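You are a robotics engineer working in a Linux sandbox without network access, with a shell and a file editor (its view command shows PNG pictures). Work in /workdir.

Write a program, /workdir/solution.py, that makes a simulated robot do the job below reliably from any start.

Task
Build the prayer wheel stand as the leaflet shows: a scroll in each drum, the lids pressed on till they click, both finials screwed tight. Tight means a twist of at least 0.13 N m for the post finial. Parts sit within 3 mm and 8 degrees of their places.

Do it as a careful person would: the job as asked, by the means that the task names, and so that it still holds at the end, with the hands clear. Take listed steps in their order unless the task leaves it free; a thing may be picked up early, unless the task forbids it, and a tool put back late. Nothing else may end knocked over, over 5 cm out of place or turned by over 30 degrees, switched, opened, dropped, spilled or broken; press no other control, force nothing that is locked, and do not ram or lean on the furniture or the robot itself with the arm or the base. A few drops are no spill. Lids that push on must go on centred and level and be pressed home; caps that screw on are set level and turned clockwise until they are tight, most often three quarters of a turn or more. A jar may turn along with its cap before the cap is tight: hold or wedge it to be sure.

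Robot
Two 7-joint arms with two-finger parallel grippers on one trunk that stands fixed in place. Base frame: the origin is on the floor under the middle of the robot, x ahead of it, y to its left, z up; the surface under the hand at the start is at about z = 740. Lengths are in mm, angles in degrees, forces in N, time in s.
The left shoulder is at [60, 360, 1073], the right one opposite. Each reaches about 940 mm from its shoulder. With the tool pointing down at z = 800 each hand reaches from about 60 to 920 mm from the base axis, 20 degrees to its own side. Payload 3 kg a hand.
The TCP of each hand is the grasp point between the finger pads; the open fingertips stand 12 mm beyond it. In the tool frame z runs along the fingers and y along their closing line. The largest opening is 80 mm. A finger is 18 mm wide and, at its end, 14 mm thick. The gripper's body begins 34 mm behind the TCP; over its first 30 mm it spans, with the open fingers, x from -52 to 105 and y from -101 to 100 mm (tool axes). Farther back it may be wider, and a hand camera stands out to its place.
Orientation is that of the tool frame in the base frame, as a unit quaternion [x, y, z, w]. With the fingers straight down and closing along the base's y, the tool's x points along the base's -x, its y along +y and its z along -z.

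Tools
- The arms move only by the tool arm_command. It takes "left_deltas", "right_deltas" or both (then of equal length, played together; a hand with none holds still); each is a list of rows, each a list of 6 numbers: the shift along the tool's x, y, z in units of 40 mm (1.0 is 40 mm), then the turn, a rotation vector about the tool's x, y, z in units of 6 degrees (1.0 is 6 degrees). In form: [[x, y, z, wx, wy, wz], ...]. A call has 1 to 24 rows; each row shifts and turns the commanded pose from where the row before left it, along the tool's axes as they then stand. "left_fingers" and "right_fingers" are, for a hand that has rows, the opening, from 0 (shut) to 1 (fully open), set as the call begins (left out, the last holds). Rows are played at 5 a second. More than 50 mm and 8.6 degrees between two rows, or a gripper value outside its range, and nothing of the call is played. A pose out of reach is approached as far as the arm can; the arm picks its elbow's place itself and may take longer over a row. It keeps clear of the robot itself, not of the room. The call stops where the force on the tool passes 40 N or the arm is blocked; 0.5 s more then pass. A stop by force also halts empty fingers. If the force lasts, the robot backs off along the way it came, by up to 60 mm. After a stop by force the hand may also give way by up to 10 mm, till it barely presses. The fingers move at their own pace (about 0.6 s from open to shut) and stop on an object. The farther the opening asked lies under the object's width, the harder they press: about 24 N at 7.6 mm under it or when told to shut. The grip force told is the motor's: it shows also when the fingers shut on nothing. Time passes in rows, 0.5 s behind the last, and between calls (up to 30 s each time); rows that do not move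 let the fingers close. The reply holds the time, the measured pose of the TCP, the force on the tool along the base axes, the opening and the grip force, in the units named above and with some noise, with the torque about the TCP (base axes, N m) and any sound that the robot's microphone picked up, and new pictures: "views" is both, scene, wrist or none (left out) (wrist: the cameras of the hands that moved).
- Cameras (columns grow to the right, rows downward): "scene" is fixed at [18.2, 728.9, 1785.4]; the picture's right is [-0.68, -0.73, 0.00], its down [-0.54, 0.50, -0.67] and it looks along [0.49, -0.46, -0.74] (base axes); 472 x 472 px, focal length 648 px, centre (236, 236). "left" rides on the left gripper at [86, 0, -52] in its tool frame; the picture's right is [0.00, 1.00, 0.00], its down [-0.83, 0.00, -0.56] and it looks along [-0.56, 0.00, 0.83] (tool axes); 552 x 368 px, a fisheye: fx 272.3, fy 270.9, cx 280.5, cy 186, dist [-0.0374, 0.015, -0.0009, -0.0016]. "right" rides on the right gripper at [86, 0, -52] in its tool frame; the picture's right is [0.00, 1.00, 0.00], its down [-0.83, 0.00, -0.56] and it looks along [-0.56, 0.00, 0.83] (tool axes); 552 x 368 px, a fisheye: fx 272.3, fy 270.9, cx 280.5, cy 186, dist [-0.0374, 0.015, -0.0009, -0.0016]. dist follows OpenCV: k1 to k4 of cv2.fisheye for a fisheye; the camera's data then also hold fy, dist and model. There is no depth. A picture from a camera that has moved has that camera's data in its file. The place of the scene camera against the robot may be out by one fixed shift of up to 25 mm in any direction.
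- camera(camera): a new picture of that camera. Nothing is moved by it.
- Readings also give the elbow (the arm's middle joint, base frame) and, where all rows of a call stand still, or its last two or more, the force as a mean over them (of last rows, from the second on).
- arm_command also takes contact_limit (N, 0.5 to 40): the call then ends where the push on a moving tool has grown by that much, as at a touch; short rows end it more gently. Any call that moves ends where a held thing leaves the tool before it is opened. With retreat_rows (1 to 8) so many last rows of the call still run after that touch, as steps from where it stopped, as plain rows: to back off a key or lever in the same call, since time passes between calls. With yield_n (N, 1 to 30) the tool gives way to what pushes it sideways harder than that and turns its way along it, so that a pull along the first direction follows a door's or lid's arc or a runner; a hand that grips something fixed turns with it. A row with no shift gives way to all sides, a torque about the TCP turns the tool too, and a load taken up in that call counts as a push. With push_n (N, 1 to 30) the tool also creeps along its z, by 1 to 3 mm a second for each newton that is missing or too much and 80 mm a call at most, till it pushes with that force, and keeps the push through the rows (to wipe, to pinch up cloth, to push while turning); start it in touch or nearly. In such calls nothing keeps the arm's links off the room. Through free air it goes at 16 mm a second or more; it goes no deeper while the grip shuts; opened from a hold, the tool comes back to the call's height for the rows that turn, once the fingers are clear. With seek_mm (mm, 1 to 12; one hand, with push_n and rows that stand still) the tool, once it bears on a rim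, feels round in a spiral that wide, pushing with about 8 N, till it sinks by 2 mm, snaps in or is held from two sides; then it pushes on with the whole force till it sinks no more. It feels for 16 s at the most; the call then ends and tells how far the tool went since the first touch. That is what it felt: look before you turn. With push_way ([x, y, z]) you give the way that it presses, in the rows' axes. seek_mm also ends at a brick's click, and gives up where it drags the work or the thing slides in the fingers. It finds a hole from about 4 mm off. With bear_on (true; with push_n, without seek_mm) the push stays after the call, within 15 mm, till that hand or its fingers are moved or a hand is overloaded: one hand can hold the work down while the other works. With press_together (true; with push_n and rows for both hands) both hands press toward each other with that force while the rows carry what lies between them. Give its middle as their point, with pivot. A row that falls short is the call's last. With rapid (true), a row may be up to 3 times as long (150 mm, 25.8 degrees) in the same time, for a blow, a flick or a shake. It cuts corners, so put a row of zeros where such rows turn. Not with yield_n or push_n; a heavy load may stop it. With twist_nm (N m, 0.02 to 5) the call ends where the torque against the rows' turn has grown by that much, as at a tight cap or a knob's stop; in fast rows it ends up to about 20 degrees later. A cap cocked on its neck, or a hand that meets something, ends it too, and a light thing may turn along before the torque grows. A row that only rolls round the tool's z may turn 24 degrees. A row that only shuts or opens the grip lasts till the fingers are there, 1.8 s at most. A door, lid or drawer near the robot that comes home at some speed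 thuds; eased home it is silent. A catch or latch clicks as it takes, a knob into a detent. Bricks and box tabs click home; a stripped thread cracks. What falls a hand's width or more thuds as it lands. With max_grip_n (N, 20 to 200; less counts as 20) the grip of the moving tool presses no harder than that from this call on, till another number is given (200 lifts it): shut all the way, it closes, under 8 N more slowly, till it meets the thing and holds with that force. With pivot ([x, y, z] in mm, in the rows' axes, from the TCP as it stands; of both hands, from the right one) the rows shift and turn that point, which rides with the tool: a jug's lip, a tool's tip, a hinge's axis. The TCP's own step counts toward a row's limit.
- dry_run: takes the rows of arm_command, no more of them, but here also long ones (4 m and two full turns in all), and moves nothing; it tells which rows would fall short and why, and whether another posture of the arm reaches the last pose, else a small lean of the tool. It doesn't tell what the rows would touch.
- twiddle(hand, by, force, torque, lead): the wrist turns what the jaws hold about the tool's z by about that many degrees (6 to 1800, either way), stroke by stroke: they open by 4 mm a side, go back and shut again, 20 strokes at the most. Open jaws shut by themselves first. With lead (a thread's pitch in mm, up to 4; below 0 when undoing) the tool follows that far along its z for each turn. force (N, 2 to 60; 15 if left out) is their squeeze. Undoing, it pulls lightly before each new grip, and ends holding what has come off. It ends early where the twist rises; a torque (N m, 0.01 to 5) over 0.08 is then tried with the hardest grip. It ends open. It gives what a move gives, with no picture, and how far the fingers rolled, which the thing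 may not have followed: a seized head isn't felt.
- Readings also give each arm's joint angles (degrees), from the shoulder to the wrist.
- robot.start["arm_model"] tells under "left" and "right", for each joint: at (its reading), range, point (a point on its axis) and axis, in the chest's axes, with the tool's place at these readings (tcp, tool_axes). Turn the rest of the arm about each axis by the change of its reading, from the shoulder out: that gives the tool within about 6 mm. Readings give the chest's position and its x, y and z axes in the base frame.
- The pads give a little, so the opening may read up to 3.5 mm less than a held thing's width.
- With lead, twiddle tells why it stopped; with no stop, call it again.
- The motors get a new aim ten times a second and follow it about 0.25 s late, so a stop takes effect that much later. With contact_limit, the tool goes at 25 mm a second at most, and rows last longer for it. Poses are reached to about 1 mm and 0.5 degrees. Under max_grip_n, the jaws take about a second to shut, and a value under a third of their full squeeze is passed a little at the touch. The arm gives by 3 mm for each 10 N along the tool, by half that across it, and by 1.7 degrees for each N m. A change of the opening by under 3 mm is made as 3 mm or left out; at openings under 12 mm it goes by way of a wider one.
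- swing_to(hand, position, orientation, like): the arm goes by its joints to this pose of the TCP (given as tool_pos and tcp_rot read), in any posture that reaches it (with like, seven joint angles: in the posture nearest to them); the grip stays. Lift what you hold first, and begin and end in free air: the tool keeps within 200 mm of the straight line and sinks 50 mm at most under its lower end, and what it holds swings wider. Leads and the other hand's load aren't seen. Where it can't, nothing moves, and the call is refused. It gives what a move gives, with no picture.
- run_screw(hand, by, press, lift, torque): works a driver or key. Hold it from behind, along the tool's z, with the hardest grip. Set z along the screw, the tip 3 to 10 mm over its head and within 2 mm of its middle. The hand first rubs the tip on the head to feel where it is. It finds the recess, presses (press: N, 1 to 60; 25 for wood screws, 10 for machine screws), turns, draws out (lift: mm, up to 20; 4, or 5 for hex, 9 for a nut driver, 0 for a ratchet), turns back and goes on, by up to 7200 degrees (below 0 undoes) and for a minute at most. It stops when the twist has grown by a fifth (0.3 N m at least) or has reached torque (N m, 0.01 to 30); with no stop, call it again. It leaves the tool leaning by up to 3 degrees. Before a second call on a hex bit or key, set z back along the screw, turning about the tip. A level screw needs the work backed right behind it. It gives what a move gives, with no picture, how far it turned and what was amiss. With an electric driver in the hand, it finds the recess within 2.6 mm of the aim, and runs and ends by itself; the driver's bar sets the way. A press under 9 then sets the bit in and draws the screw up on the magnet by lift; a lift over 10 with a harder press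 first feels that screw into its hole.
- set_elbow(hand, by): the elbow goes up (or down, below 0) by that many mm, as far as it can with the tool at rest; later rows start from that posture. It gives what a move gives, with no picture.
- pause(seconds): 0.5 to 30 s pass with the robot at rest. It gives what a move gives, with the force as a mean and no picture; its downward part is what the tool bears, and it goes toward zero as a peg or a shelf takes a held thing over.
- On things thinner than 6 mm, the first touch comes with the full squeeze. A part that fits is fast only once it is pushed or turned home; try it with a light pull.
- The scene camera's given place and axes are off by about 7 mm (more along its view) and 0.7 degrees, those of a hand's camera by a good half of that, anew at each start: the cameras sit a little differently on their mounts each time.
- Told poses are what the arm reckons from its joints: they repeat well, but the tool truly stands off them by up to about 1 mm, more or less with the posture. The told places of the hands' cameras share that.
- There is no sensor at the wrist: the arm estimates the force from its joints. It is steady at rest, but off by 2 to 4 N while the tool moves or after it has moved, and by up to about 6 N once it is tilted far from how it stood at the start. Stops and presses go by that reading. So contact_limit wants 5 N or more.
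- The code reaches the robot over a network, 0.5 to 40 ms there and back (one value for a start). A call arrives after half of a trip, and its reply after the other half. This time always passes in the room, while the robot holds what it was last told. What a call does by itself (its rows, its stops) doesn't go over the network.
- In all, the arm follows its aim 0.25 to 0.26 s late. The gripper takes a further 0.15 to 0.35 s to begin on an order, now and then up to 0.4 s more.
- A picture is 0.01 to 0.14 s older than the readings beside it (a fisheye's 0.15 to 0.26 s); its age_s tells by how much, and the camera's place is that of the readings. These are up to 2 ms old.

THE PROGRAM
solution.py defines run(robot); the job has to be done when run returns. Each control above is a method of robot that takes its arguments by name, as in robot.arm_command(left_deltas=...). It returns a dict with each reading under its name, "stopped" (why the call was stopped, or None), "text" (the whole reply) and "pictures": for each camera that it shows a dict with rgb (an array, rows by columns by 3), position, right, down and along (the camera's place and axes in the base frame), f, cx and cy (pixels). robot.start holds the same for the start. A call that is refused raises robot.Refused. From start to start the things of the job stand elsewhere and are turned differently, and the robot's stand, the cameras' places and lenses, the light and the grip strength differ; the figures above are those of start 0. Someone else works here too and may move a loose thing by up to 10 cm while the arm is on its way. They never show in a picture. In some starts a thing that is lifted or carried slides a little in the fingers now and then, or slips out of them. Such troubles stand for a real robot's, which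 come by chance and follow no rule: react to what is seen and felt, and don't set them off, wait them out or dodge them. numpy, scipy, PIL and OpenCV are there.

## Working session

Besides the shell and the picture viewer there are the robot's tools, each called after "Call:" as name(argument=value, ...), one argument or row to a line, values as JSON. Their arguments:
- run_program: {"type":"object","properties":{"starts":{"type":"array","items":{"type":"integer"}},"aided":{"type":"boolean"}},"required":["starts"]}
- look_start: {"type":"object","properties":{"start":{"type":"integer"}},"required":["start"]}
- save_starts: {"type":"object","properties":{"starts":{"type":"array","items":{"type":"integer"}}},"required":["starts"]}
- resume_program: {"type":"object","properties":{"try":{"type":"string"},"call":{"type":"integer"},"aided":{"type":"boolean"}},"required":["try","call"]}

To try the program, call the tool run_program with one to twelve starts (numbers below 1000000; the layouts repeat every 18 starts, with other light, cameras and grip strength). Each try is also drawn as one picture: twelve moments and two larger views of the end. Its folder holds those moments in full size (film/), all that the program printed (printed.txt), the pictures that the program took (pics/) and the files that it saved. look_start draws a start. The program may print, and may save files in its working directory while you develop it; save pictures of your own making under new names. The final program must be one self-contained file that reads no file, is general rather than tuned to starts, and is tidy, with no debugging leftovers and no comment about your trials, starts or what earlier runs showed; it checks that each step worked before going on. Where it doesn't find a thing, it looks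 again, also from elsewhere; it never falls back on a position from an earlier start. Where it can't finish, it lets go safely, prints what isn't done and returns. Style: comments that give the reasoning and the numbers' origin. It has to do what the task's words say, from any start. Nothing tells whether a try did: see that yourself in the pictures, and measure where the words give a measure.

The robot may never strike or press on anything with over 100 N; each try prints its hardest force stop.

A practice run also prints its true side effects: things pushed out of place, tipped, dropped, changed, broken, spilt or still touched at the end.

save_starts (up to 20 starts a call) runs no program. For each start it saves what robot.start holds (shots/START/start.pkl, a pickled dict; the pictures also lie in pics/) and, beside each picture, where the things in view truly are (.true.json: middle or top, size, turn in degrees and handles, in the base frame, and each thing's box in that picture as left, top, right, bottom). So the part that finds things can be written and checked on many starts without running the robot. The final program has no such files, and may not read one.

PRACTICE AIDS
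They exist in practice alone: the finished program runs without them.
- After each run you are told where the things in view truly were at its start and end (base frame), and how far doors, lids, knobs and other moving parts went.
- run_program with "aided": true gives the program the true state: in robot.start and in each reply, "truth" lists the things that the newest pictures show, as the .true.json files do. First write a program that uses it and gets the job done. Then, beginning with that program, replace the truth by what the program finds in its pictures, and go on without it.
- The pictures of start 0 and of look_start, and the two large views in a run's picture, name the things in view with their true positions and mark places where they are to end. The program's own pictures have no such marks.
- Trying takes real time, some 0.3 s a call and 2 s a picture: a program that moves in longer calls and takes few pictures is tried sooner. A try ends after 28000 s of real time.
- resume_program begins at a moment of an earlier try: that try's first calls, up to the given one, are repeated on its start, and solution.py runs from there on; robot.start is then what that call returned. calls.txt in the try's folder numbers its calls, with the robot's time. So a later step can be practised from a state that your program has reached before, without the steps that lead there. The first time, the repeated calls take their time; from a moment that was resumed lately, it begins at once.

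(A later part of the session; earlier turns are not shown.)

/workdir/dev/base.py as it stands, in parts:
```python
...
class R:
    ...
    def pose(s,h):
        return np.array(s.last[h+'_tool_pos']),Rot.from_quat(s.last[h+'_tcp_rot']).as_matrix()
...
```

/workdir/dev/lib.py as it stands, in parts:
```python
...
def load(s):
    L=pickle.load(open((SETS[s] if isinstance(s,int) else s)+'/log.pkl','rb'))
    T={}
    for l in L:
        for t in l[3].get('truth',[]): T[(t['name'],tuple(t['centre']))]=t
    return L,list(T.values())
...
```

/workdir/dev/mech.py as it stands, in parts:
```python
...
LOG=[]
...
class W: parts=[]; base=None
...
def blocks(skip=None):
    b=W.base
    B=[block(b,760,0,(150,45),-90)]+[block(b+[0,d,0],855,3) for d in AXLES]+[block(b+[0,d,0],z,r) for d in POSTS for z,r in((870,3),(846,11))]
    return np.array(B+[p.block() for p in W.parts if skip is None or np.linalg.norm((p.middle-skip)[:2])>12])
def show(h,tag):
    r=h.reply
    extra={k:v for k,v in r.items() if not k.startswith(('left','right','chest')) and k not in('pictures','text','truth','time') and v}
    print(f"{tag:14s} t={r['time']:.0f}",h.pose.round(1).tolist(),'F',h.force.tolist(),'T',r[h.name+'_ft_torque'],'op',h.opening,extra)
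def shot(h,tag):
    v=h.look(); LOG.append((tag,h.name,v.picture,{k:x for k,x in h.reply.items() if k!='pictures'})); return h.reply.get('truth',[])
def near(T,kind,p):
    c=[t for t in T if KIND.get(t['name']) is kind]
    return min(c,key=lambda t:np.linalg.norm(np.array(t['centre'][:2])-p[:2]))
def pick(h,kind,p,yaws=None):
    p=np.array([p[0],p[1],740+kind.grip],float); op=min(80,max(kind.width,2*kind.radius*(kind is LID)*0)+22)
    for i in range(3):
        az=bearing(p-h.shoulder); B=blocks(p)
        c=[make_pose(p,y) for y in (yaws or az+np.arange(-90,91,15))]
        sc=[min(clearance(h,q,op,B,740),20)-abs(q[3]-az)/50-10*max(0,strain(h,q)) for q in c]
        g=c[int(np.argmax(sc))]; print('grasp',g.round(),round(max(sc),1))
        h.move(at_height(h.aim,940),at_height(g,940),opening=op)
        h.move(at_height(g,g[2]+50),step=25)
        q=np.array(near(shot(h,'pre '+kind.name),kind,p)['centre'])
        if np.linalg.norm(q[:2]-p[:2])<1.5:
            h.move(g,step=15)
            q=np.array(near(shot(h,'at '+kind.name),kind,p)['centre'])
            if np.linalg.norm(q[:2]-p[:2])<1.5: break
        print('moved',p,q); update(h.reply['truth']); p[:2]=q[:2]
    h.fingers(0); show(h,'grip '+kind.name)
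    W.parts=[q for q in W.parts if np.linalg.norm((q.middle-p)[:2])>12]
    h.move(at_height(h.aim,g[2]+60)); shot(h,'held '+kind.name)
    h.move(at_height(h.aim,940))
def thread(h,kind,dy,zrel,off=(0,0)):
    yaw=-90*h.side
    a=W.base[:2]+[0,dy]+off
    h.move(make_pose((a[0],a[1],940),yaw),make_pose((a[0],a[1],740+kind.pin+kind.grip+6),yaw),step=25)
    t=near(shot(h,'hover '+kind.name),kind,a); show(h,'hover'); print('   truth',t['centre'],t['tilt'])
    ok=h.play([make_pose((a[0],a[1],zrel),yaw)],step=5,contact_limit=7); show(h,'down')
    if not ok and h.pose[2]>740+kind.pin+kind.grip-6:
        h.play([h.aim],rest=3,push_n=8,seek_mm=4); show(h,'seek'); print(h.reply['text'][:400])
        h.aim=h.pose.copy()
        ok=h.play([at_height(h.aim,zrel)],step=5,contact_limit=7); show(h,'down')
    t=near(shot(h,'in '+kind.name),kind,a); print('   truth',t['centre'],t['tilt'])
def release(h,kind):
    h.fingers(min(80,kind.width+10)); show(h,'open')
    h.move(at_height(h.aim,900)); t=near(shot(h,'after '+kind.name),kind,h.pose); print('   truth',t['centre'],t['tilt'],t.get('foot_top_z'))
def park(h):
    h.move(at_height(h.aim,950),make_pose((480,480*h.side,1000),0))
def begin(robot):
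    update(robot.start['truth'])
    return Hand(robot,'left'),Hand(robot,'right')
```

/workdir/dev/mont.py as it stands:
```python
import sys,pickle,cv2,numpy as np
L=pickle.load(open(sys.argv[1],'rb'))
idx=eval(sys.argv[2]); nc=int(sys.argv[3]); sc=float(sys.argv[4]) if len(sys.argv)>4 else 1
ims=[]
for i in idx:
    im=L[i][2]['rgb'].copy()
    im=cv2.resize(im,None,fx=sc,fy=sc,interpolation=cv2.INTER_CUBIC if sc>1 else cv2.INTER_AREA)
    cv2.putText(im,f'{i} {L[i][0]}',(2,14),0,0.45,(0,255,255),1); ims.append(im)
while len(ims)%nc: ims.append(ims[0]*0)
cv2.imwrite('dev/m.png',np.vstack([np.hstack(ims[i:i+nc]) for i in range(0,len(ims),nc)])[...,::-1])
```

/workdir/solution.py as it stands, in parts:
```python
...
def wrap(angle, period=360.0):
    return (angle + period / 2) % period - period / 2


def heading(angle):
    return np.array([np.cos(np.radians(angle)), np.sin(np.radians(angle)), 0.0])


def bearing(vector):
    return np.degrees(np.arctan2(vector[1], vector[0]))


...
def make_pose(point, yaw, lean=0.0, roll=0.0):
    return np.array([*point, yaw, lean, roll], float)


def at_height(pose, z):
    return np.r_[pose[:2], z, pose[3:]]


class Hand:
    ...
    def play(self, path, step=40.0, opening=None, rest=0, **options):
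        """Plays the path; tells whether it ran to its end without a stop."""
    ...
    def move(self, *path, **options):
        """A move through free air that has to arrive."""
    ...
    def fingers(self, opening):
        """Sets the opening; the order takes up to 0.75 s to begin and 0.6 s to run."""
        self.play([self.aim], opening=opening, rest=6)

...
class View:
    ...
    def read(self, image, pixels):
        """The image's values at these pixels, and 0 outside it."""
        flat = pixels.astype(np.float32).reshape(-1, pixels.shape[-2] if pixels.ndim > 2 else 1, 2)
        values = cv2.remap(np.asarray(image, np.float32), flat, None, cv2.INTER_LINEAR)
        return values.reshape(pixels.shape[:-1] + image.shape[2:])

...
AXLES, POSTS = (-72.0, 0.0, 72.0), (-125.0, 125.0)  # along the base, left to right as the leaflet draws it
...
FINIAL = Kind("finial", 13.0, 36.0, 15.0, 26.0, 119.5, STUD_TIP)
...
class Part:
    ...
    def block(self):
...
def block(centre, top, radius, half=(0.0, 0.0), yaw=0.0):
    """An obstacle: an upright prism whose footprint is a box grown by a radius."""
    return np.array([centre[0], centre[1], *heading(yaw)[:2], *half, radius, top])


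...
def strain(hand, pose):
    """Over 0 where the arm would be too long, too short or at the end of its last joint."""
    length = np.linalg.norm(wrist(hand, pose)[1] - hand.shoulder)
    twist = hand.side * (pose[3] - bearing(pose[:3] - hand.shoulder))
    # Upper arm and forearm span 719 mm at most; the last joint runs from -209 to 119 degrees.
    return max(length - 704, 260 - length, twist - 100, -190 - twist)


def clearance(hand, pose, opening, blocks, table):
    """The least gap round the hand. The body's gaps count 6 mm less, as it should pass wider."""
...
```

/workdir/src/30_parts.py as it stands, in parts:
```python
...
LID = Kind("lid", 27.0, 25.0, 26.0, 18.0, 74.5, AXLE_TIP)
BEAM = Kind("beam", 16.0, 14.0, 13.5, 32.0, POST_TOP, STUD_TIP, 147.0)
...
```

View /workdir/runs/012_start0/film.png

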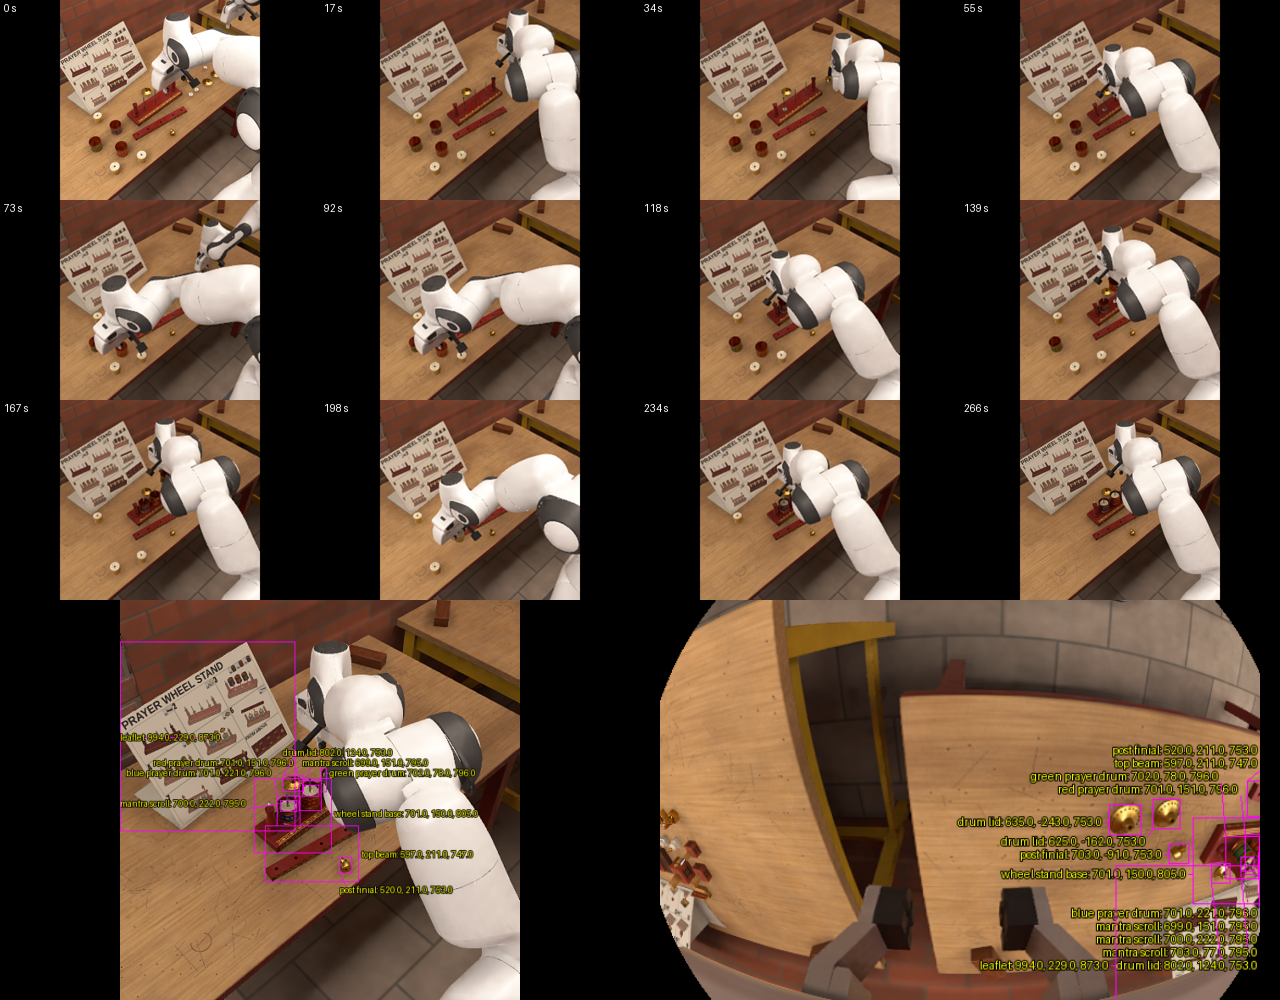

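```bash
cd /workdir
cat > dev/r2.py <<'E'
def run(robot):
    L,R=begin(robot)
    W.base=np.array([701,150,805.])
    L.aim[3]=wrap(L.aim[3])
    try:
        for h,p,a,off in ((L,(802,124),72,(0,0)),(L,(625,-162),0,(0,1.5)),(R,(635,-243),-72,(1,0))):
            if h is R: park(L)
            pick(h,LID,p); thread(h,LID,a,836,off)
            if a==72:
                for n in (10,15,20,25,30):
                    h.play([h.aim],rest=5,push_n=n); show(h,f'push {n}'); h.aim=h.pose.copy()
                    if 'click' in h.reply['text']: print(h.reply['text'][:150],h.reply['text'][-200:]); break
            else:
                for i in range(12):
                    h.play([h.aim-[0,0,1,0,0,0]],rest=2); show(h,f'step {i}')
                    if 'click' in h.reply['text']: break
            shot(h,'pressed'); release(h,LID)
        park(R)
        pick(L,BEAM,(597,211),[-98]); thread(L,BEAM,0,855,(0.5,0)); release(L,BEAM)
    finally:
        pickle.dump(LOG,open('log.pkl','wb'))
E
sed -i "s/h.reply\['text'\]\[:400\]/h.reply['text'][:100]/; s/extra={k:v for/extra={k:str(v)[-70:] for/" dev/mech.py
cat src/[1-4]*.py dev/mech.py dev/r2.py > solution.py; python3 -c "exec(open('solution.py').read())"
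```

```text
(no output)
```

Call:
resume_program(
  try="012_start0",
  call=158,
  aided=true,
)

```text
start 0: the program crashed; ended at 437 s after 96 calls; force stops 1, the hardest at 48 N; side effects: pw drum0 is still touched; picture: runs/013_start0/film.png
truly, at the start (base frame, mm): shell bearing ring middle [627.0, -77.0, 744.0], turned 99.0 degrees; blue prayer drum middle [709.0, 390.0, 765.0], turned 55.0 degrees; mantra scroll middle [545.0, 516.0, 760.0], turned 3.0 degrees; shell bearing ring middle [710.0, -243.0, 744.0], turned 15.0 degrees; red prayer drum middle [598.0, 441.0, 765.0], turned 6.0 degrees; mantra scroll middle [511.0, 401.0, 760.0], turned -148.0 degrees; shell bearing ring middle [624.0, -29.0, 744.0], turned -44.0 degrees; green prayer drum middle [697.0, 509.0, 765.0], turned 130.0 degrees; mantra scroll middle [818.0, 416.0, 760.0], turned 158.0 degrees; top beam middle [597.0, 211.0, 747.0], turned -98.0 degrees; drum lid middle [802.0, 124.0, 753.0], turned 165.0 degrees; drum lid middle [635.0, -243.0, 753.0], turned 95.0 degrees; drum lid middle [625.0, -162.0, 753.0], turned 113.0 degrees; post finial middle [520.0, 211.0, 753.0], turned -18.0 degrees; post finial middle [703.0, -91.0, 753.0], turned 137.0 degrees; wheel stand base middle [700.0, 150.0, 805.0], turned -90.0 degrees
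truly, at the end (base frame, mm): blue prayer drum middle [693.0, 223.0, 796.0], turned -64.0 degrees; red prayer drum middle [696.0, 152.0, 796.0], turned -89.0 degrees; mantra scroll middle [693.0, 224.0, 795.0], turned 124.0 degrees; green prayer drum middle [698.0, 79.0, 796.0], turned 25.0 degrees; top beam middle [597.0, 211.0, 747.0], turned -98.0 degrees; drum lid middle [754.0, 181.0, 764.0], turned 171.0 degrees; drum lid middle [698.0, 79.0, 829.0], turned 172.0 degrees; drum lid middle [696.0, 152.0, 829.0], turned 67.0 degrees; post finial middle [520.0, 211.0, 753.0], turned -18.0 degrees; post finial middle [703.0, -91.0, 753.0], turned 137.0 degrees; wheel stand base middle [695.0, 152.0, 805.0], turned -88.0 degrees; leaflet middle [994.0, 229.0, 873.0], turned -82.0 degrees
ow 2 (right hand)': "ommanded pose now lies on the row's line, as far along as the tool got"}
   truth [698.0, 79.0, 830.0] 0
step 0         t=406 [698.2, 80.6, 843.6, 90.2, -0.1, 0.1] F [1.2, -1.6, 3.8] T [0.07, 0.37, 0.06] op 17.9 {}
step 1         t=407 [698.3, 80.7, 843.6, 90.2, -0.1, 0.1] F [0.9, -1.8, 5.3] T [0.05, 0.36, 0.05] op 17.9 {}
step 2         t=408 [698.2, 80.6, 843.6, 90.2, -0.2, 0.0] F [1.0, -1.8, 7.1] T [0.0, 0.24, 0.03] op 17.9 {}
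step 3         t=410 [698.6, 80.6, 843.6, 90.2, -0.2, 0.0] F [0.6, -2.1, 9.0] T [-0.02, 0.31, 0.09] op 17.9 {}
step 4         t=411 [698.4, 80.4, 843.6, 90.2, -0.0, 0.0] F [1.0, -1.4, 10.0] T [0.01, 0.28, 0.1] op 17.9 {}
step 5         t=412 [698.6, 80.5, 843.6, 90.2, -0.0, 0.0] F [0.3, -1.6, 11.8] T [-0.11, 0.21, 0.13] op 17.9 {}
step 6         t=413 [698.6, 80.6, 843.5, 90.2, -0.0, -0.2] F [-0.1, -1.6, 13.2] T [-0.12, 0.21, 0.12] op 17.9 {}
step 7         t=414 [698.6, 80.6, 843.5, 90.2, -0.0, -0.2] F [-0.9, -2.3, 14.9] T [-0.13, 0.22, 0.11] op 17.9 {}
step 8         t=415 [698.6, 80.6, 843.5, 90.2, -0.0, -0.2] F [-1.6, -2.8, 16.4] T [-0.13, 0.24, 0.12] op 17.9 {}
step 9         t=416 [698.7, 80.7, 843.4, 90.2, -0.0, -0.2] F [-2.3, -3.2, 18.2] T [-0.15, 0.22, 0.13] op 17.9 {}
step 10        t=417 [698.7, 80.8, 843.3, 90.2, -0.0, -0.2] F [-3.0, -3.6, 19.8] T [-0.17, 0.24, 0.13] op 17.9 {}
step 11        t=418 [698.9, 80.8, 842.5, 90.2, -0.0, 0.0] F [-2.1, -3.3, 20.2] T [-0.1, 0.3, 0.06] op 17.9 {'heard': 'snap'}
open           t=422 [698.6, 80.7, 842.7, 90.2, -0.0, -0.2] F [1.7, -0.8, 1.6] T [0.05, 0.24, 0.05] op 28.1 {}
   truth [698.0, 79.0, 829.0] 0 [816.0, 841.0]
grasp [597. 211. 754. -98.   0.   0.] -7.6
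Traceback (most recent call last):
  File "solution.py", line 407, in run
    pick(L,BEAM,(597,211),[-98]); thread(L,BEAM,0,855,(0.5,0)); release(L,BEAM)
    ~~~~^^^^^^^^^^^^^^^^^^^^^^^^
  File "solution.py", line 362, in pick
    h.move(g,step=15)
    ~~~~~~^^^^^^^^^^^
  File "solution.py", line 115, in move
    raise Trouble(f"the {self.name} hand was stopped: {self.reply['stopped']}")
<run_path>.Trouble: the left hand was stopped: stopped in row 4 (left hand): the force on the tool passed its limit at 48 N (the readings are from after the stop); the commanded pose is now the measured one
```

```bash
cd /workdir; grep -v '^left_\|^right_' runs/013_start0/printed.txt | cut -c1-200 | head -48; sed -n 155,200p runs/013_start0/calls.txt | tr '\n' ';'
```

```text
grasp [802. 124. 766. -18.   0.   0.] -6.0
grip lid       t=277 [802.8, 123.1, 766.2, -17.7, 0.1, -0.3] F [1.2, 0.4, 3.9] T [-0.17, 0.23, 0.13] op 18.3 {}
hover          t=285 [701.6, 221.6, 886.3, -89.8, 0.2, 0.1] F [1.8, 2.1, 0.2] T [-0.23, 0.43, -0.01] op 18.3 {}
   truth [701.0, 222.0, 872.0] 0
down           t=286 [701.4, 221.6, 882.3, -89.8, 0.2, -0.0] F [2.1, 0.1, -0.1] T [-0.14, 0.41, -0.04] op 18.3 {'stopped': "ommanded pose now lies on the row's line, as far along as the tool got", 'st
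seek           t=303 [701.9, 221.3, 882.2, -90.0, 0.1, 0.2] F [1.9, 1.8, 4.4] T [0.02, 0.39, 0.08] op 18.3 {'the left tool went since the first touch': '[0.4, -0.3, 0.0]'}
time: 302.8
down           t=304 [701.2, 220.6, 882.3, -89.8, -0.2, 0.2] F [1.7, -0.1, -0.2] T [-0.01, 0.41, 0.12] op 18.3 {'stopped': "ommanded pose now lies on the row's line, as far along as the tool got", 'st
   truth [700.0, 220.0, 868.0] 0
push 10        t=306 [700.3, 219.5, 882.0, -89.8, -0.2, 0.1] F [-1.1, 0.1, 8.9] T [0.19, 0.49, 0.2] op 18.3 {}
push 15        t=308 [700.6, 219.4, 881.9, -90.0, -0.2, 0.1] F [-2.5, 0.6, 14.4] T [0.23, 0.59, 0.18] op 18.3 {}
push 20        t=310 [701.0, 219.1, 881.9, -90.0, -0.2, 0.2] F [-2.2, -0.1, 19.3] T [0.22, 0.61, 0.2] op 18.3 {}
push 25        t=312 [701.4, 218.9, 881.8, -90.0, -0.3, 0.2] F [-4.0, 0.5, 24.8] T [0.28, 0.72, 0.21] op 18.3 {}
push 30        t=313 [701.9, 218.8, 881.8, -90.0, -0.2, 0.2] F [-2.1, 1.1, 27.6] T [0.25, 0.92, 0.23] op 18.3 {}
open           t=317 [701.6, 218.7, 882.0, -90.0, -0.1, 0.2] F [-0.7, 0.6, -0.8] T [-0.03, 0.03, 0.08] op 28.5 {}
   truth [709.0, 211.0, 847.0] 59 [812.0, 882.0]
grasp [ 625. -162.  766.  -43.    0.    0.] 20.0
grip lid       t=332 [624.8, -161.7, 766.6, -42.8, 0.1, 0.0] F [0.2, 0.4, 6.0] T [0.02, 0.17, 0.07] op 17.2 {}
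hover          t=340 [700.2, 151.4, 887.8, -89.7, -0.1, 0.1] F [1.1, 0.1, 0.8] T [0.03, 0.46, 0.15] op 17.2 {}
   truth [700.0, 151.0, 874.0] 0
down           t=341 [700.3, 151.5, 882.4, -89.7, -0.1, 0.1] F [-0.9, 0.5, 0.4] T [-0.03, 0.0, -0.03] op 17.2 {'stopped': "ommanded pose now lies on the row's line, as far along as the tool got", 'sto
seek           t=349 [695.6, 152.1, 843.7, -89.7, 0.1, 0.4] F [1.2, 0.1, 1.1] T [-0.04, 0.31, 0.14] op 17.2 {'stopped': ' or is held from two sides; the commanded pose is now the measured one', 'the l
time: 349.0
down           t=350 [695.6, 152.0, 843.7, -89.7, 0.1, 0.4] F [1.1, -0.3, 0.4] T [0.0, 0.34, 0.03] op 17.2 {'stopped': "ommanded pose now lies on the row's line, as far along as the tool got", 'stoppe
   truth [695.0, 151.0, 830.0] 0
step 0         t=352 [695.6, 152.0, 843.6, -89.7, 0.1, 0.4] F [0.8, -0.1, 2.2] T [0.01, 0.35, 0.03] op 17.2 {}
step 1         t=353 [695.6, 152.0, 843.6, -89.7, 0.1, 0.4] F [0.0, 0.3, 4.1] T [0.01, 0.36, 0.05] op 17.2 {}
step 2         t=354 [695.6, 152.0, 843.5, -89.7, 0.2, 0.5] F [-0.8, 0.6, 6.1] T [0.0, 0.37, 0.03] op 17.2 {}
step 3         t=355 [695.6, 152.0, 843.5, -89.7, 0.2, 0.5] F [-1.6, 1.0, 7.9] T [0.01, 0.39, 0.03] op 17.2 {}
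step 4         t=356 [695.6, 152.0, 843.5, -89.7, 0.0, 0.5] F [-2.4, 1.2, 9.8] T [0.01, 0.4, 0.04] op 17.2 {}
step 5         t=358 [695.7, 152.0, 843.4, -89.7, 0.0, 0.5] F [-3.1, 1.7, 11.8] T [0.02, 0.42, 0.05] op 17.2 {}
step 6         t=359 [695.7, 152.0, 843.4, -89.7, 0.0, 0.5] F [-4.1, 1.9, 13.7] T [0.02, 0.43, 0.05] op 17.2 {}
step 7         t=360 [695.7, 152.0, 843.3, -89.7, 0.0, 0.5] F [-4.7, 2.3, 15.7] T [0.03, 0.47, 0.02] op 17.2 {}
step 8         t=361 [695.8, 151.9, 843.3, -89.7, 0.0, 0.5] F [-5.5, 2.6, 17.5] T [0.02, 0.47, 0.03] op 17.2 {}
step 9         t=362 [695.8, 151.9, 843.2, -89.7, 0.0, 0.5] F [-6.1, 2.9, 19.4] T [0.04, 0.5, 0.04] op 17.2 {}
step 10        t=363 [695.5, 151.7, 842.3, -89.7, 0.0, 0.5] F [-6.8, 2.3, 20.0] T [-0.01, 0.39, 0.16] op 17.2 {'heard': 'snap'}
step 11        t=364 [695.6, 151.8, 842.3, -89.7, 0.2, 0.5] F [-7.4, 2.6, 21.6] T [-0.01, 0.4, 0.15] op 17.2 {}
open           t=368 [695.5, 151.8, 842.4, -89.7, 0.0, 0.3] F [1.8, -1.6, -0.4] T [-0.05, 0.56, 0.02] op 28.1 {}
   truth [695.0, 152.0, 829.0] 0 [816.0, 841.0]
grasp [ 635. -243.  766.   12.    0.    0.] 20.0
grip lid       t=387 [635.5, -242.6, 766.7, 11.9, -0.0, 0.0] F [0.1, -0.1, 3.2] T [0.02, 0.18, -0.04] op 17.9 {}
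hover          t=394 [701.6, 77.6, 887.7, 90.1, 0.1, 0.1] F [0.4, -0.3, 0.3] T [-0.02, 0.29, 0.1] op 17.9 {}
   truth [702.0, 77.0, 874.0] 0
down           t=396 [701.7, 77.5, 882.4, 90.1, 0.1, 0.2] F [0.9, 0.2, 1.5] T [0.02, 0.2, -0.03] op 17.9 {'stopped': "ommanded pose now lies on the row's line, as far along as the tool got", 'stopped 
seek           t=403 [697.8, 80.3, 843.7, 90.2, -0.2, 0.1] F [0.8, -1.3, 2.1] T [-0.03, 0.18, 0.02] op 17.9 {'stopped': ' or is held from two sides; the commanded pose is now the measured one', 'the r
time: 403.1
down           t=404 [698.1, 80.6, 843.7, 90.2, -0.2, 0.1] F [1.0, -1.7, 2.0] T [0.06, 0.35, 0.05] op 17.9 {'stopped': "ommanded pose now lies on the row's line, as far along as the tool got", 'stoppe
   truth [698.0, 79.0, 830.0] 0
155 262.4 s arm_command;156 264.5 s arm_command;157 265.4 s arm_command;158 266.4 s arm_command;159 269.1 s arm_command;160 270.6 s arm_command;161 271.5 s arm_command;162 273.6 s arm_command;163 274.5 s arm_command;164 276.9 s arm_command;165 278.5 s arm_command;166 279.4 s arm_command;167 280.6 s arm_command;168 283.7 s arm_command;169 284.6 s arm_command;170 285.6 s arm_command;171 302.8 s arm_command;172 303.8 s arm_command;173 304.7 s arm_command;174 306.4 s arm_command;175 308.1 s arm_command;176 309.8 s arm_command;177 311.5 s arm_command;178 313.2 s arm_command;179 314.1 s arm_command;180 317.2 s arm_command;181 317.9 s arm_command;182 318.6 s arm_command;183 319.5 s arm_command;184 323.3 s arm_command;185 324.8 s arm_command;186 326.3 s arm_command;187 327.2 s arm_command;188 328.5 s arm_command;189 329.4 s arm_command;190 332.2 s arm_command;191 333.1 s arm_command;192 334.0 s arm_command;193 335.1 s arm_command;194 338.8 s arm_command;195 339.8 s arm_command;196 341.0 s arm_command;197 349.0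 s arm_command;198 350.0 s arm_command;199 350.9 s arm_command;200 352.1 s arm_command;
```

```bash
cd /workdir
python3 - <<'E'
s=open('/workdir/dev/mech.py').read()
s=s.replace("az+np.arange(-90,91,15)","az+np.arange(-195,196,15)").replace("abs(q[3]-az)/50","abs(q[3]-az)/80")
s=s.replace("print('grasp',g.round(),round(max(sc),1))","print('grasp',g.round(),round(max(sc),1)); assert max(sc)>0")
s=s.replace("    a=W.base[:2]+[0,dy]+off\n","    h.move(make_pose((W.base[0],W.base[1]+dy,940),yaw)); W.base=[np.array(t['centre']) for t in shot(h,'over '+kind.name) if 'base' in t['name']][0]\n    a=W.base[:2]+[0,dy]+off\n")
s=s.replace("B=[block(b,760,0,(150,45),-90)]+[block(b+[0,d,0],855,3) for d in AXLES]","B=[block(b,760,0,(150,45),-90)]+[block(b+[0,d,0],z,r) for d in AXLES for z,r in((855,3),(841,27))]")
open('/workdir/dev/mech.py','w').write(s)
E
cat > dev/r2.py <<'E'
def run(robot):
    L,R=begin(robot)
    W.base=np.array([701,150,805.])
    try:
        for h,p,a,off in ((L,(802,124),72,(0,0)),(L,(625,-162),0,(0,1.0)),(R,(635,-243),-72,(0,0))):
            if h is R: park(L)
            pick(h,LID,p); thread(h,LID,a,836,off)
            assert h.pose[2]<850
            for n in (12,18,24,30):
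                h.play([h.aim],rest=5,push_n=n); show(h,f'push {n}'); h.aim=h.pose.copy()
                if h.reply.get('heard'): break
            shot(h,'pressed'); release(h,LID)
        park(R)
        # finial: lying at (520,211), tip towards -18
        h=L; f=np.array([520,211,753.]); tip=-18
        for y in (tip-180,tip):
            for lean in (30,-48):
                g=make_pose(f+[0,0,3.5],y,lean); print(y,lean,clearance(h,g,46,blocks(f),740),strain(h,g))
        h.move(at_height(h.aim,940),make_pose((540,211,940),0),make_pose((540,211,850),0)); shot(h,'finial')
        h.move(make_pose((540,211,900),-90),make_pose((520,211,830),-90)); shot(h,'finial')
        h.move(at_height(h.aim,940))
    finally:
        pickle.dump(LOG,open('log.pkl','wb'))
E
cat src/[1-4]*.py dev/mech.py dev/r2.py > solution.py; python3 -c "exec(open('solution.py').read())"
```

```text
(no output)
```

Call:
resume_program(
  try="012_start0",
  call=158,
  aided=true,
)

```text
start 0: the program crashed; ended at 322 s after 37 calls; force stops 0; side effects: pw lid2 is still touched; picture: runs/014_start0/film.png
truly, at the start (base frame, mm): shell bearing ring middle [627.0, -77.0, 744.0], turned 99.0 degrees; blue prayer drum middle [709.0, 390.0, 765.0], turned 55.0 degrees; mantra scroll middle [545.0, 516.0, 760.0], turned 3.0 degrees; shell bearing ring middle [710.0, -243.0, 744.0], turned 15.0 degrees; red prayer drum middle [598.0, 441.0, 765.0], turned 6.0 degrees; mantra scroll middle [511.0, 401.0, 760.0], turned -148.0 degrees; shell bearing ring middle [624.0, -29.0, 744.0], turned -44.0 degrees; green prayer drum middle [697.0, 509.0, 765.0], turned 130.0 degrees; mantra scroll middle [818.0, 416.0, 760.0], turned 158.0 degrees; top beam middle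 [597.0, 211.0, 747.0], turned -98.0 degrees; drum lid middle [802.0, 124.0, 753.0], turned 165.0 degrees; drum lid middle [635.0, -243.0, 753.0], turned 95.0 degrees; drum lid middle [625.0, -162.0, 753.0], turned 113.0 degrees; post finial middle [520.0, 211.0, 753.0], turned -18.0 degrees; post finial middle [703.0, -91.0, 753.0], turned 137.0 degrees; wheel stand base middle [700.0, 150.0, 805.0], turned -90.0 degrees
truly, at the end (base frame, mm): blue prayer drum middle [702.0, 221.0, 796.0], turned -68.0 degrees; red prayer drum middle [701.0, 150.0, 796.0], turned -93.0 degrees; green prayer drum middle [702.0, 78.0, 796.0], turned 23.0 degrees; mantra scroll middle [703.0, 77.0, 795.0], turned 57.0 degrees; top beam middle [597.0, 211.0, 747.0], turned -98.0 degrees; drum lid middle [702.0, 221.0, 829.0], turned -86.0 degrees; drum lid middle [635.0, -243.0, 753.0], turned 95.0 degrees; drum lid middle [702.0, 150.0, 830.0], turned 67.0 degrees; post finial middle [520.0, 211.0, 753.0], turned -18.0 degrees; post finial middle [703.0, -91.0, 753.0], turned 137.0 degrees; wheel stand base middle [701.0, 150.0, 805.0], turned -90.0 degrees; leaflet middle [994.0, 229.0, 873.0], turned -82.0 degrees
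grasp [ 802.  124.  766. -198.    0.    0.] 16.9
grip lid       t=277 [802.4, 123.2, 766.3, -197.6, 0.3, 0.1] F [1.9, -0.3, 1.0] T [-0.18, 0.33, -0.04] op 18.3 {}
hover          t=286 [701.5, 221.6, 887.1, -90.3, 0.1, -0.1] F [-1.3, 0.7, -1.3] T [-0.08, 0.15, 0.02] op 18.3 {}
   truth [701.0, 220.0, 873.0] 0
down           t=289 [701.3, 221.7, 843.7, -89.8, -0.2, 0.0] F [-0.3, 0.2, 1.6] T [-0.15, 0.36, 0.01] op 18.3 {'stopped': "ommanded pose now lies on the row's line, as far along as the tool got", 'stopped in row 11 (left hand)': "ommanded pose now lies on the row's line, as far along as the tool got"}
   truth [701.0, 220.0, 830.0] 0
push 12        t=292 [701.7, 222.3, 843.2, -89.8, -0.1, 0.1] F [-3.6, 1.7, 11.8] T [-0.03, 0.27, -0.03] op 18.3 {}
push 18        t=294 [702.1, 222.1, 842.3, -89.8, 0.0, 0.2] F [-4.9, 3.1, 18.1] T [0.03, 0.46, -0.11] op 18.3 {'heard': 'snap'}
open           t=297 [702.1, 222.1, 841.4, -89.8, -0.2, 0.0] F [0.6, -0.1, -0.9] T [-0.09, 0.33, 0.17] op 28.5 {}
   truth [702.0, 221.0, 829.0] 0 [816.0, 841.0]
grasp [ 625. -162.  766.  -43.    0.    0.] 20.0
grip lid       t=310 [624.8, -162.4, 766.4, -42.6, 0.3, -0.1] F [-0.1, 0.0, -0.7] T [0.01, 0.22, 0.01] op 17.2 {}
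hover          t=318 [701.6, 150.9, 887.5, -90.4, -0.0, 0.2] F [-0.3, 1.3, 0.6] T [-0.17, 0.11, 0.1] op 16.8 {}
   truth [702.0, 151.0, 867.0] 1
down           t=321 [702.1, 150.9, 850.9, -90.4, -0.0, 0.2] F [-0.1, -0.2, 0.6] T [-0.2, 0.33, 0.04] op 16.8 {'stopped': "ommanded pose now lies on the row's line, as far along as the tool got", 'stopped in row 10 (left hand)': "ommanded pose now lies on the row's line, as far along as the tool got"}
   truth [702.0, 150.0, 830.0] 0
Traceback (most recent call last):
  File "solution.py", line 397, in run
    assert h.pose[2]<850
           ^^^^^^^^^^^^^
AssertionError
```

```bash
cd /workdir
python3 - <<'E'
import pickle,numpy as np
L=pickle.load(open('runs/014_start0/log.pkl','rb'))
for i,l in enumerate(L):
    r=l[3]; p=np.array(r['left_tool_pos'])
    t=[t for t in r['truth'] if 'lid' in t['name']]
    t=min(t,key=lambda t:np.linalg.norm(t['centre']-p))
    print(i,l[0],p,r['left_opening'],(t['centre']-p).round(1),t['tilt'])
E
python3 dev/mont.py runs/014_start0/log.pkl "[2,4,6,10,11,12]" 3 0.9; wc -l runs/014_start0/calls.txt; tail -3 runs/014_start0/calls.txt
```

```text
0 pre lid [802.  122.6 816.1] 40.2 [  0.    1.4 -63.1] 0
1 at lid [802.3 123.3 766. ] 40.2 [ -0.3   0.7 -13. ] 0
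2 held lid [802.2 123.1 825.8] 18.3 [ -1.2  -0.1 -13.8] 0
3 over lid [701.9 221.8 940. ] 18.3 [  0.1  -1.8 -14. ] 0
4 hover lid [701.5 221.6 887.1] 18.3 [ -0.5  -1.6 -14.1] 0
5 in lid [701.4 221.8 843.7] 18.3 [ -0.4  -1.8 -13.7] 0
6 pressed [702.1 222.1 842.3] 18.3 [ -0.1  -1.1 -13.3] 0
7 after lid [702.9 222.  900.4] 28.5 [ -0.9  -1.  -71.4] 0
8 pre lid [ 624.9 -161.7  816.6] 40.2 [  0.1  -0.3 -63.6] 0
9 at lid [ 624.8 -162.4  766.5] 40.2 [  0.2   0.4 -13.5] 0
10 held lid [ 624.2 -162.4  826.2] 17.2 [ -0.2  -0.6 -14.2] 0
11 over lid [701.8 149.6 940.4] 16.8 [  0.2  -0.6 -21.4] 1
12 hover lid [701.6 150.9 887.5] 16.8 [  0.4   0.1 -20.5] 1
13 in lid [702.1 151.  850.9] 16.8 [ -0.1  -1.  -20.9] 0
195 runs/014_start0/calls.txt
193 318.3 s arm_command
194 320.8 s arm_command
195 321.7 s arm_command
```

View /workdir/dev/m.png

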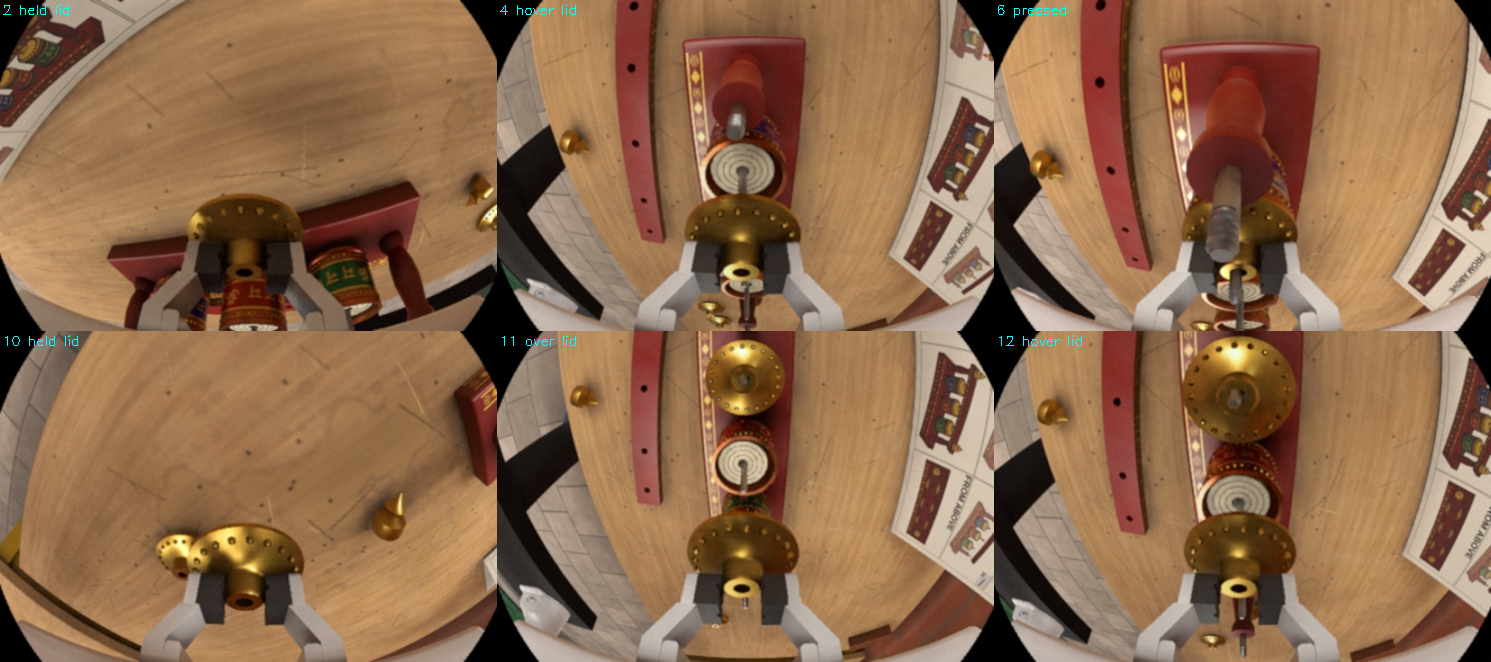

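```bash
cd /workdir; cat > dev/r3.py <<'E'
def press(h):
    for n in (12,18,24,30):
        h.play([h.aim],rest=5,push_n=n); show(h,f'push {n}'); h.aim=h.pose.copy()
        if h.reply.get('heard'): break
    shot(h,'pressed'); release(h,LID)
def grab(h,g,op,tag):
    h.move(at_height(h.aim,940),at_height(g,940),opening=op)
    h.move(at_height(g,g[2]+50),step=25); shot(h,'pre '+tag)
    h.move(g,step=10); shot(h,'at '+tag)
    h.fingers(0); show(h,'grip '+tag)
def tell(h,kind,tag):
    t=near(shot(h,tag),kind,h.pose); print(tag,h.pose.round(1).tolist(),t['centre'],t['yaw'],t['tilt'],t['foot_top_z']); return t
def stand_up(h,f,tip,spot):
    yaw=tip+180*round((bearing(f-h.shoulder)-tip)/180)
    grab(h,make_pose(f-heading(tip)*10+[0,0,1],yaw),46,'finial')
    h.move(at_height(h.aim,830)); tell(h,FINIAL,'held finial')
    y2=wrap(180-tip+yaw)
    y2=y2 if abs(y2)<90 else -180*h.side
    h.move(at_height(h.aim,900),make_pose((*spot,900),y2),make_pose((*spot,800),y2)); h.move(make_pose((*spot,755),y2),step=10)
    h.fingers(46); h.move(at_height(h.aim,830)); t=tell(h,FINIAL,'relayed')
    c=np.array(t['centre'],float); c[2]=757
    grab(h,make_pose(c+[1,0,0],0,30),46,'lean finial')
    h.move(at_height(h.aim,830)); tell(h,FINIAL,'held lean')
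    h.move(make_pose((*spot,830),0,-52)); tell(h,FINIAL,'turned')
    print(clearance(h,make_pose((*spot,758),0,-52),46,blocks(),740))
    h.play([make_pose((*spot,756),0,-52)],step=8,contact_limit=6); show(h,'set'); tell(h,FINIAL,'set')
    h.fingers(46); h.move(at_height(h.aim,830),step=15); h.move(make_pose((*spot,850),0)); return tell(h,FINIAL,'stood')
def run(robot):
    L,R=begin(robot)
    W.base=np.array([701,150,805.])
    try:
        press(L); park(L)
        pick(R,LID,(635,-243)); thread(R,LID,-72,836); press(R); park(R)
        a=stand_up(L,np.array([520,211,753.]),-18,(560,520))
        b=stand_up(L,np.array([703,-91,753.]),137,(620,420))
        # beam: slide by its +y end
        c=np.array([597,211,753.5]); g=make_pose(c+heading(82)*132,-98)
        print('end clearance',clearance(L,g,52,blocks(c),740))
        grab(L,g,52,'beam end')
        L.move(L.aim+[0,0,12,0,0,0],step=5); tell(L,BEAM,'end lifted'); show(L,'end')
        L.move(L.aim+[-50,0,-11,0,0,0],step=10); L.fingers(52); L.move(at_height(L.aim,850)); t=tell(L,BEAM,'slid')
        pick(L,BEAM,t['centre'],[t['yaw']]); thread(L,BEAM,0,855); release(L,BEAM)
    finally:
        pickle.dump(LOG,open('log.pkl','wb'))
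E
sed -i "s/not in('pictures','text','truth','time') and v/not in('pictures','text','truth','time') and v and 'stopped in' not in k/; s/str(v)\[-70:\]/str(v)[:90]/" dev/mech.py
cat src/[1-4]*.py dev/mech.py dev/r3.py > solution.py; python3 -c "exec(open('solution.py').read())"
```

```text
(no output)
```

Call:
resume_program(
  try="014_start0",
  call=195,
  aided=true,
)

```text
start 0: the program crashed; ended at 503 s after 107 calls; force stops 0; side effects: none; picture: runs/015_start0/film.png
truly, at the start (base frame, mm): shell bearing ring middle [627.0, -77.0, 744.0], turned 99.0 degrees; blue prayer drum middle [709.0, 390.0, 765.0], turned 55.0 degrees; mantra scroll middle [545.0, 516.0, 760.0], turned 3.0 degrees; shell bearing ring middle [710.0, -243.0, 744.0], turned 15.0 degrees; red prayer drum middle [598.0, 441.0, 765.0], turned 6.0 degrees; mantra scroll middle [511.0, 401.0, 760.0], turned -148.0 degrees; shell bearing ring middle [624.0, -29.0, 744.0], turned -44.0 degrees; green prayer drum middle [697.0, 509.0, 765.0], turned 130.0 degrees; mantra scroll middle [818.0, 416.0, 760.0], turned 158.0 degrees; top beam middle [597.0, 211.0, 747.0], turned -98.0 degrees; drum lid middle [802.0, 124.0, 753.0], turned 165.0 degrees; drum lid middle [635.0, -243.0, 753.0], turned 95.0 degrees; drum lid middle [625.0, -162.0, 753.0], turned 113.0 degrees; post finial middle [520.0, 211.0, 753.0], turned -18.0 degrees; post finial middle [703.0, -91.0, 753.0], turned 137.0 degrees; wheel stand base middle [700.0, 150.0, 805.0], turned -90.0 degrees
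truly, at the end (base frame, mm): blue prayer drum middle [702.0, 221.0, 796.0], turned -68.0 degrees; red prayer drum middle [702.0, 150.0, 796.0], turned -93.0 degrees; green prayer drum middle [702.0, 78.0, 796.0], turned 23.0 degrees; top beam middle [547.0, 211.0, 747.0], turned -98.0 degrees; drum lid middle [702.0, 221.0, 829.0], turned -86.0 degrees; drum lid middle [702.0, 78.0, 829.0], turned 173.0 degrees; drum lid middle [702.0, 150.0, 829.0], turned 66.0 degrees; post finial middle [557.0, 519.0, 758.0], turned 17.0 degrees; post finial middle [623.0, 421.0, 758.0], turned -11.0 degrees; wheel stand base middle [701.0, 150.0, 805.0], turned -90.0 degrees; leaflet middle [994.0, 229.0, 873.0], turned -82.0 degrees
0, 0.3] F [0.0, 3.1, -3.0] T [-0.34, 0.51, 0.4] op 24.6 {'stopped': 'stopped in row 10 (left hand): the force on the tool changed by as much as was asked; the '}
set [560.0, 519.1, 760.8, -0.0, -52.0, 0.3] [557.0, 519.0, 760.0] 17.0 0 [742.0, 778.0]
stood [559.8, 521.4, 851.0, 0.2, -0.1, -0.3] [557.0, 519.0, 758.0] 17.0 0 [740.0, 776.0]
grip finial    t=442 [709.3, -98.4, 753.6, -43.1, -0.1, -0.0] F [0.9, -0.2, -1.5] T [-0.1, 0.48, 0.0] op 25.4 {}
held finial [710.4, -98.5, 830.3, -43.1, -0.1, -0.0] [703.0, -92.0, 829.0] -138.0 90 [816.0, 843.0]
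relayed [620.2, 419.2, 829.8, 0.2, -0.2, -0.1] [606.0, 418.0, 750.0] -145.0 111 [729.0, 771.0]
grip lean finial t=466 [606.2, 418.3, 757.6, -0.1, 30.3, -0.1] F [1.7, -1.2, 0.3] T [0.27, 0.14, 0.02] op 24.6 {}
held lean [606.3, 417.9, 830.1, -0.1, 30.3, -0.1] [606.0, 418.0, 822.0] -144.0 111 [801.0, 844.0]
turned [619.6, 420.1, 829.8, 0.1, -52.0, -0.1] [612.0, 420.0, 829.0] -17.0 29 [805.0, 852.0]
8.881222776128084
set            t=475 [619.7, 420.1, 762.0, 0.1, -52.0, -0.1] F [-0.6, 2.4, -2.8] T [-0.18, 0.58, 0.3] op 24.6 {'stopped': 'stopped in row 10 (left hand): the force on the tool changed by as much as was asked; the '}
set [619.8, 420.1, 762.2, 0.1, -52.0, -0.1] [613.0, 420.0, 762.0] -17.0 24 [739.0, 785.0]
stood [620.4, 419.9, 850.5, -0.2, -0.2, -0.1] [623.0, 421.0, 758.0] -11.0 0 [740.0, 776.0]
end clearance 13.341538043221412
grip beam end  t=494 [615.0, 342.0, 754.1, -97.9, -0.0, 0.0] F [0.8, -0.1, 1.5] T [0.12, 0.31, 0.14] op 32.0 {}
end lifted [615.3, 342.1, 765.4, -97.9, -0.2, -0.0] [597.0, 211.0, 758.0] -98.0 1 [751.0, 766.0]
end            t=496 [615.3, 342.1, 765.4, -97.9, -0.2, -0.0] F [1.0, 0.7, -3.2] T [-0.09, 0.37, 0.22] op 32.0 {}
slid [565.6, 341.2, 850.5, -97.9, -0.2, -0.0] [547.0, 211.0, 747.0] -98.0 0 [740.0, 754.0]
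grasp [547. 211. 754. -98.   0.   0.] -1.0
Traceback (most recent call last):
  File "solution.py", line 431, in run
    pick(L,BEAM,t['centre'],[t['yaw']]); thread(L,BEAM,0,855); release(L,BEAM)
    ~~~~^^^^^^^^^^^^^^^^^^^^^^^^^^^^^^^
  File "solution.py", line 357, in pick
    g=c[int(np.argmax(sc))]; print('grasp',g.round(),round(max(sc),1)); assert max(sc)>0
                                                                               ^^^^^^^^^
AssertionError
```

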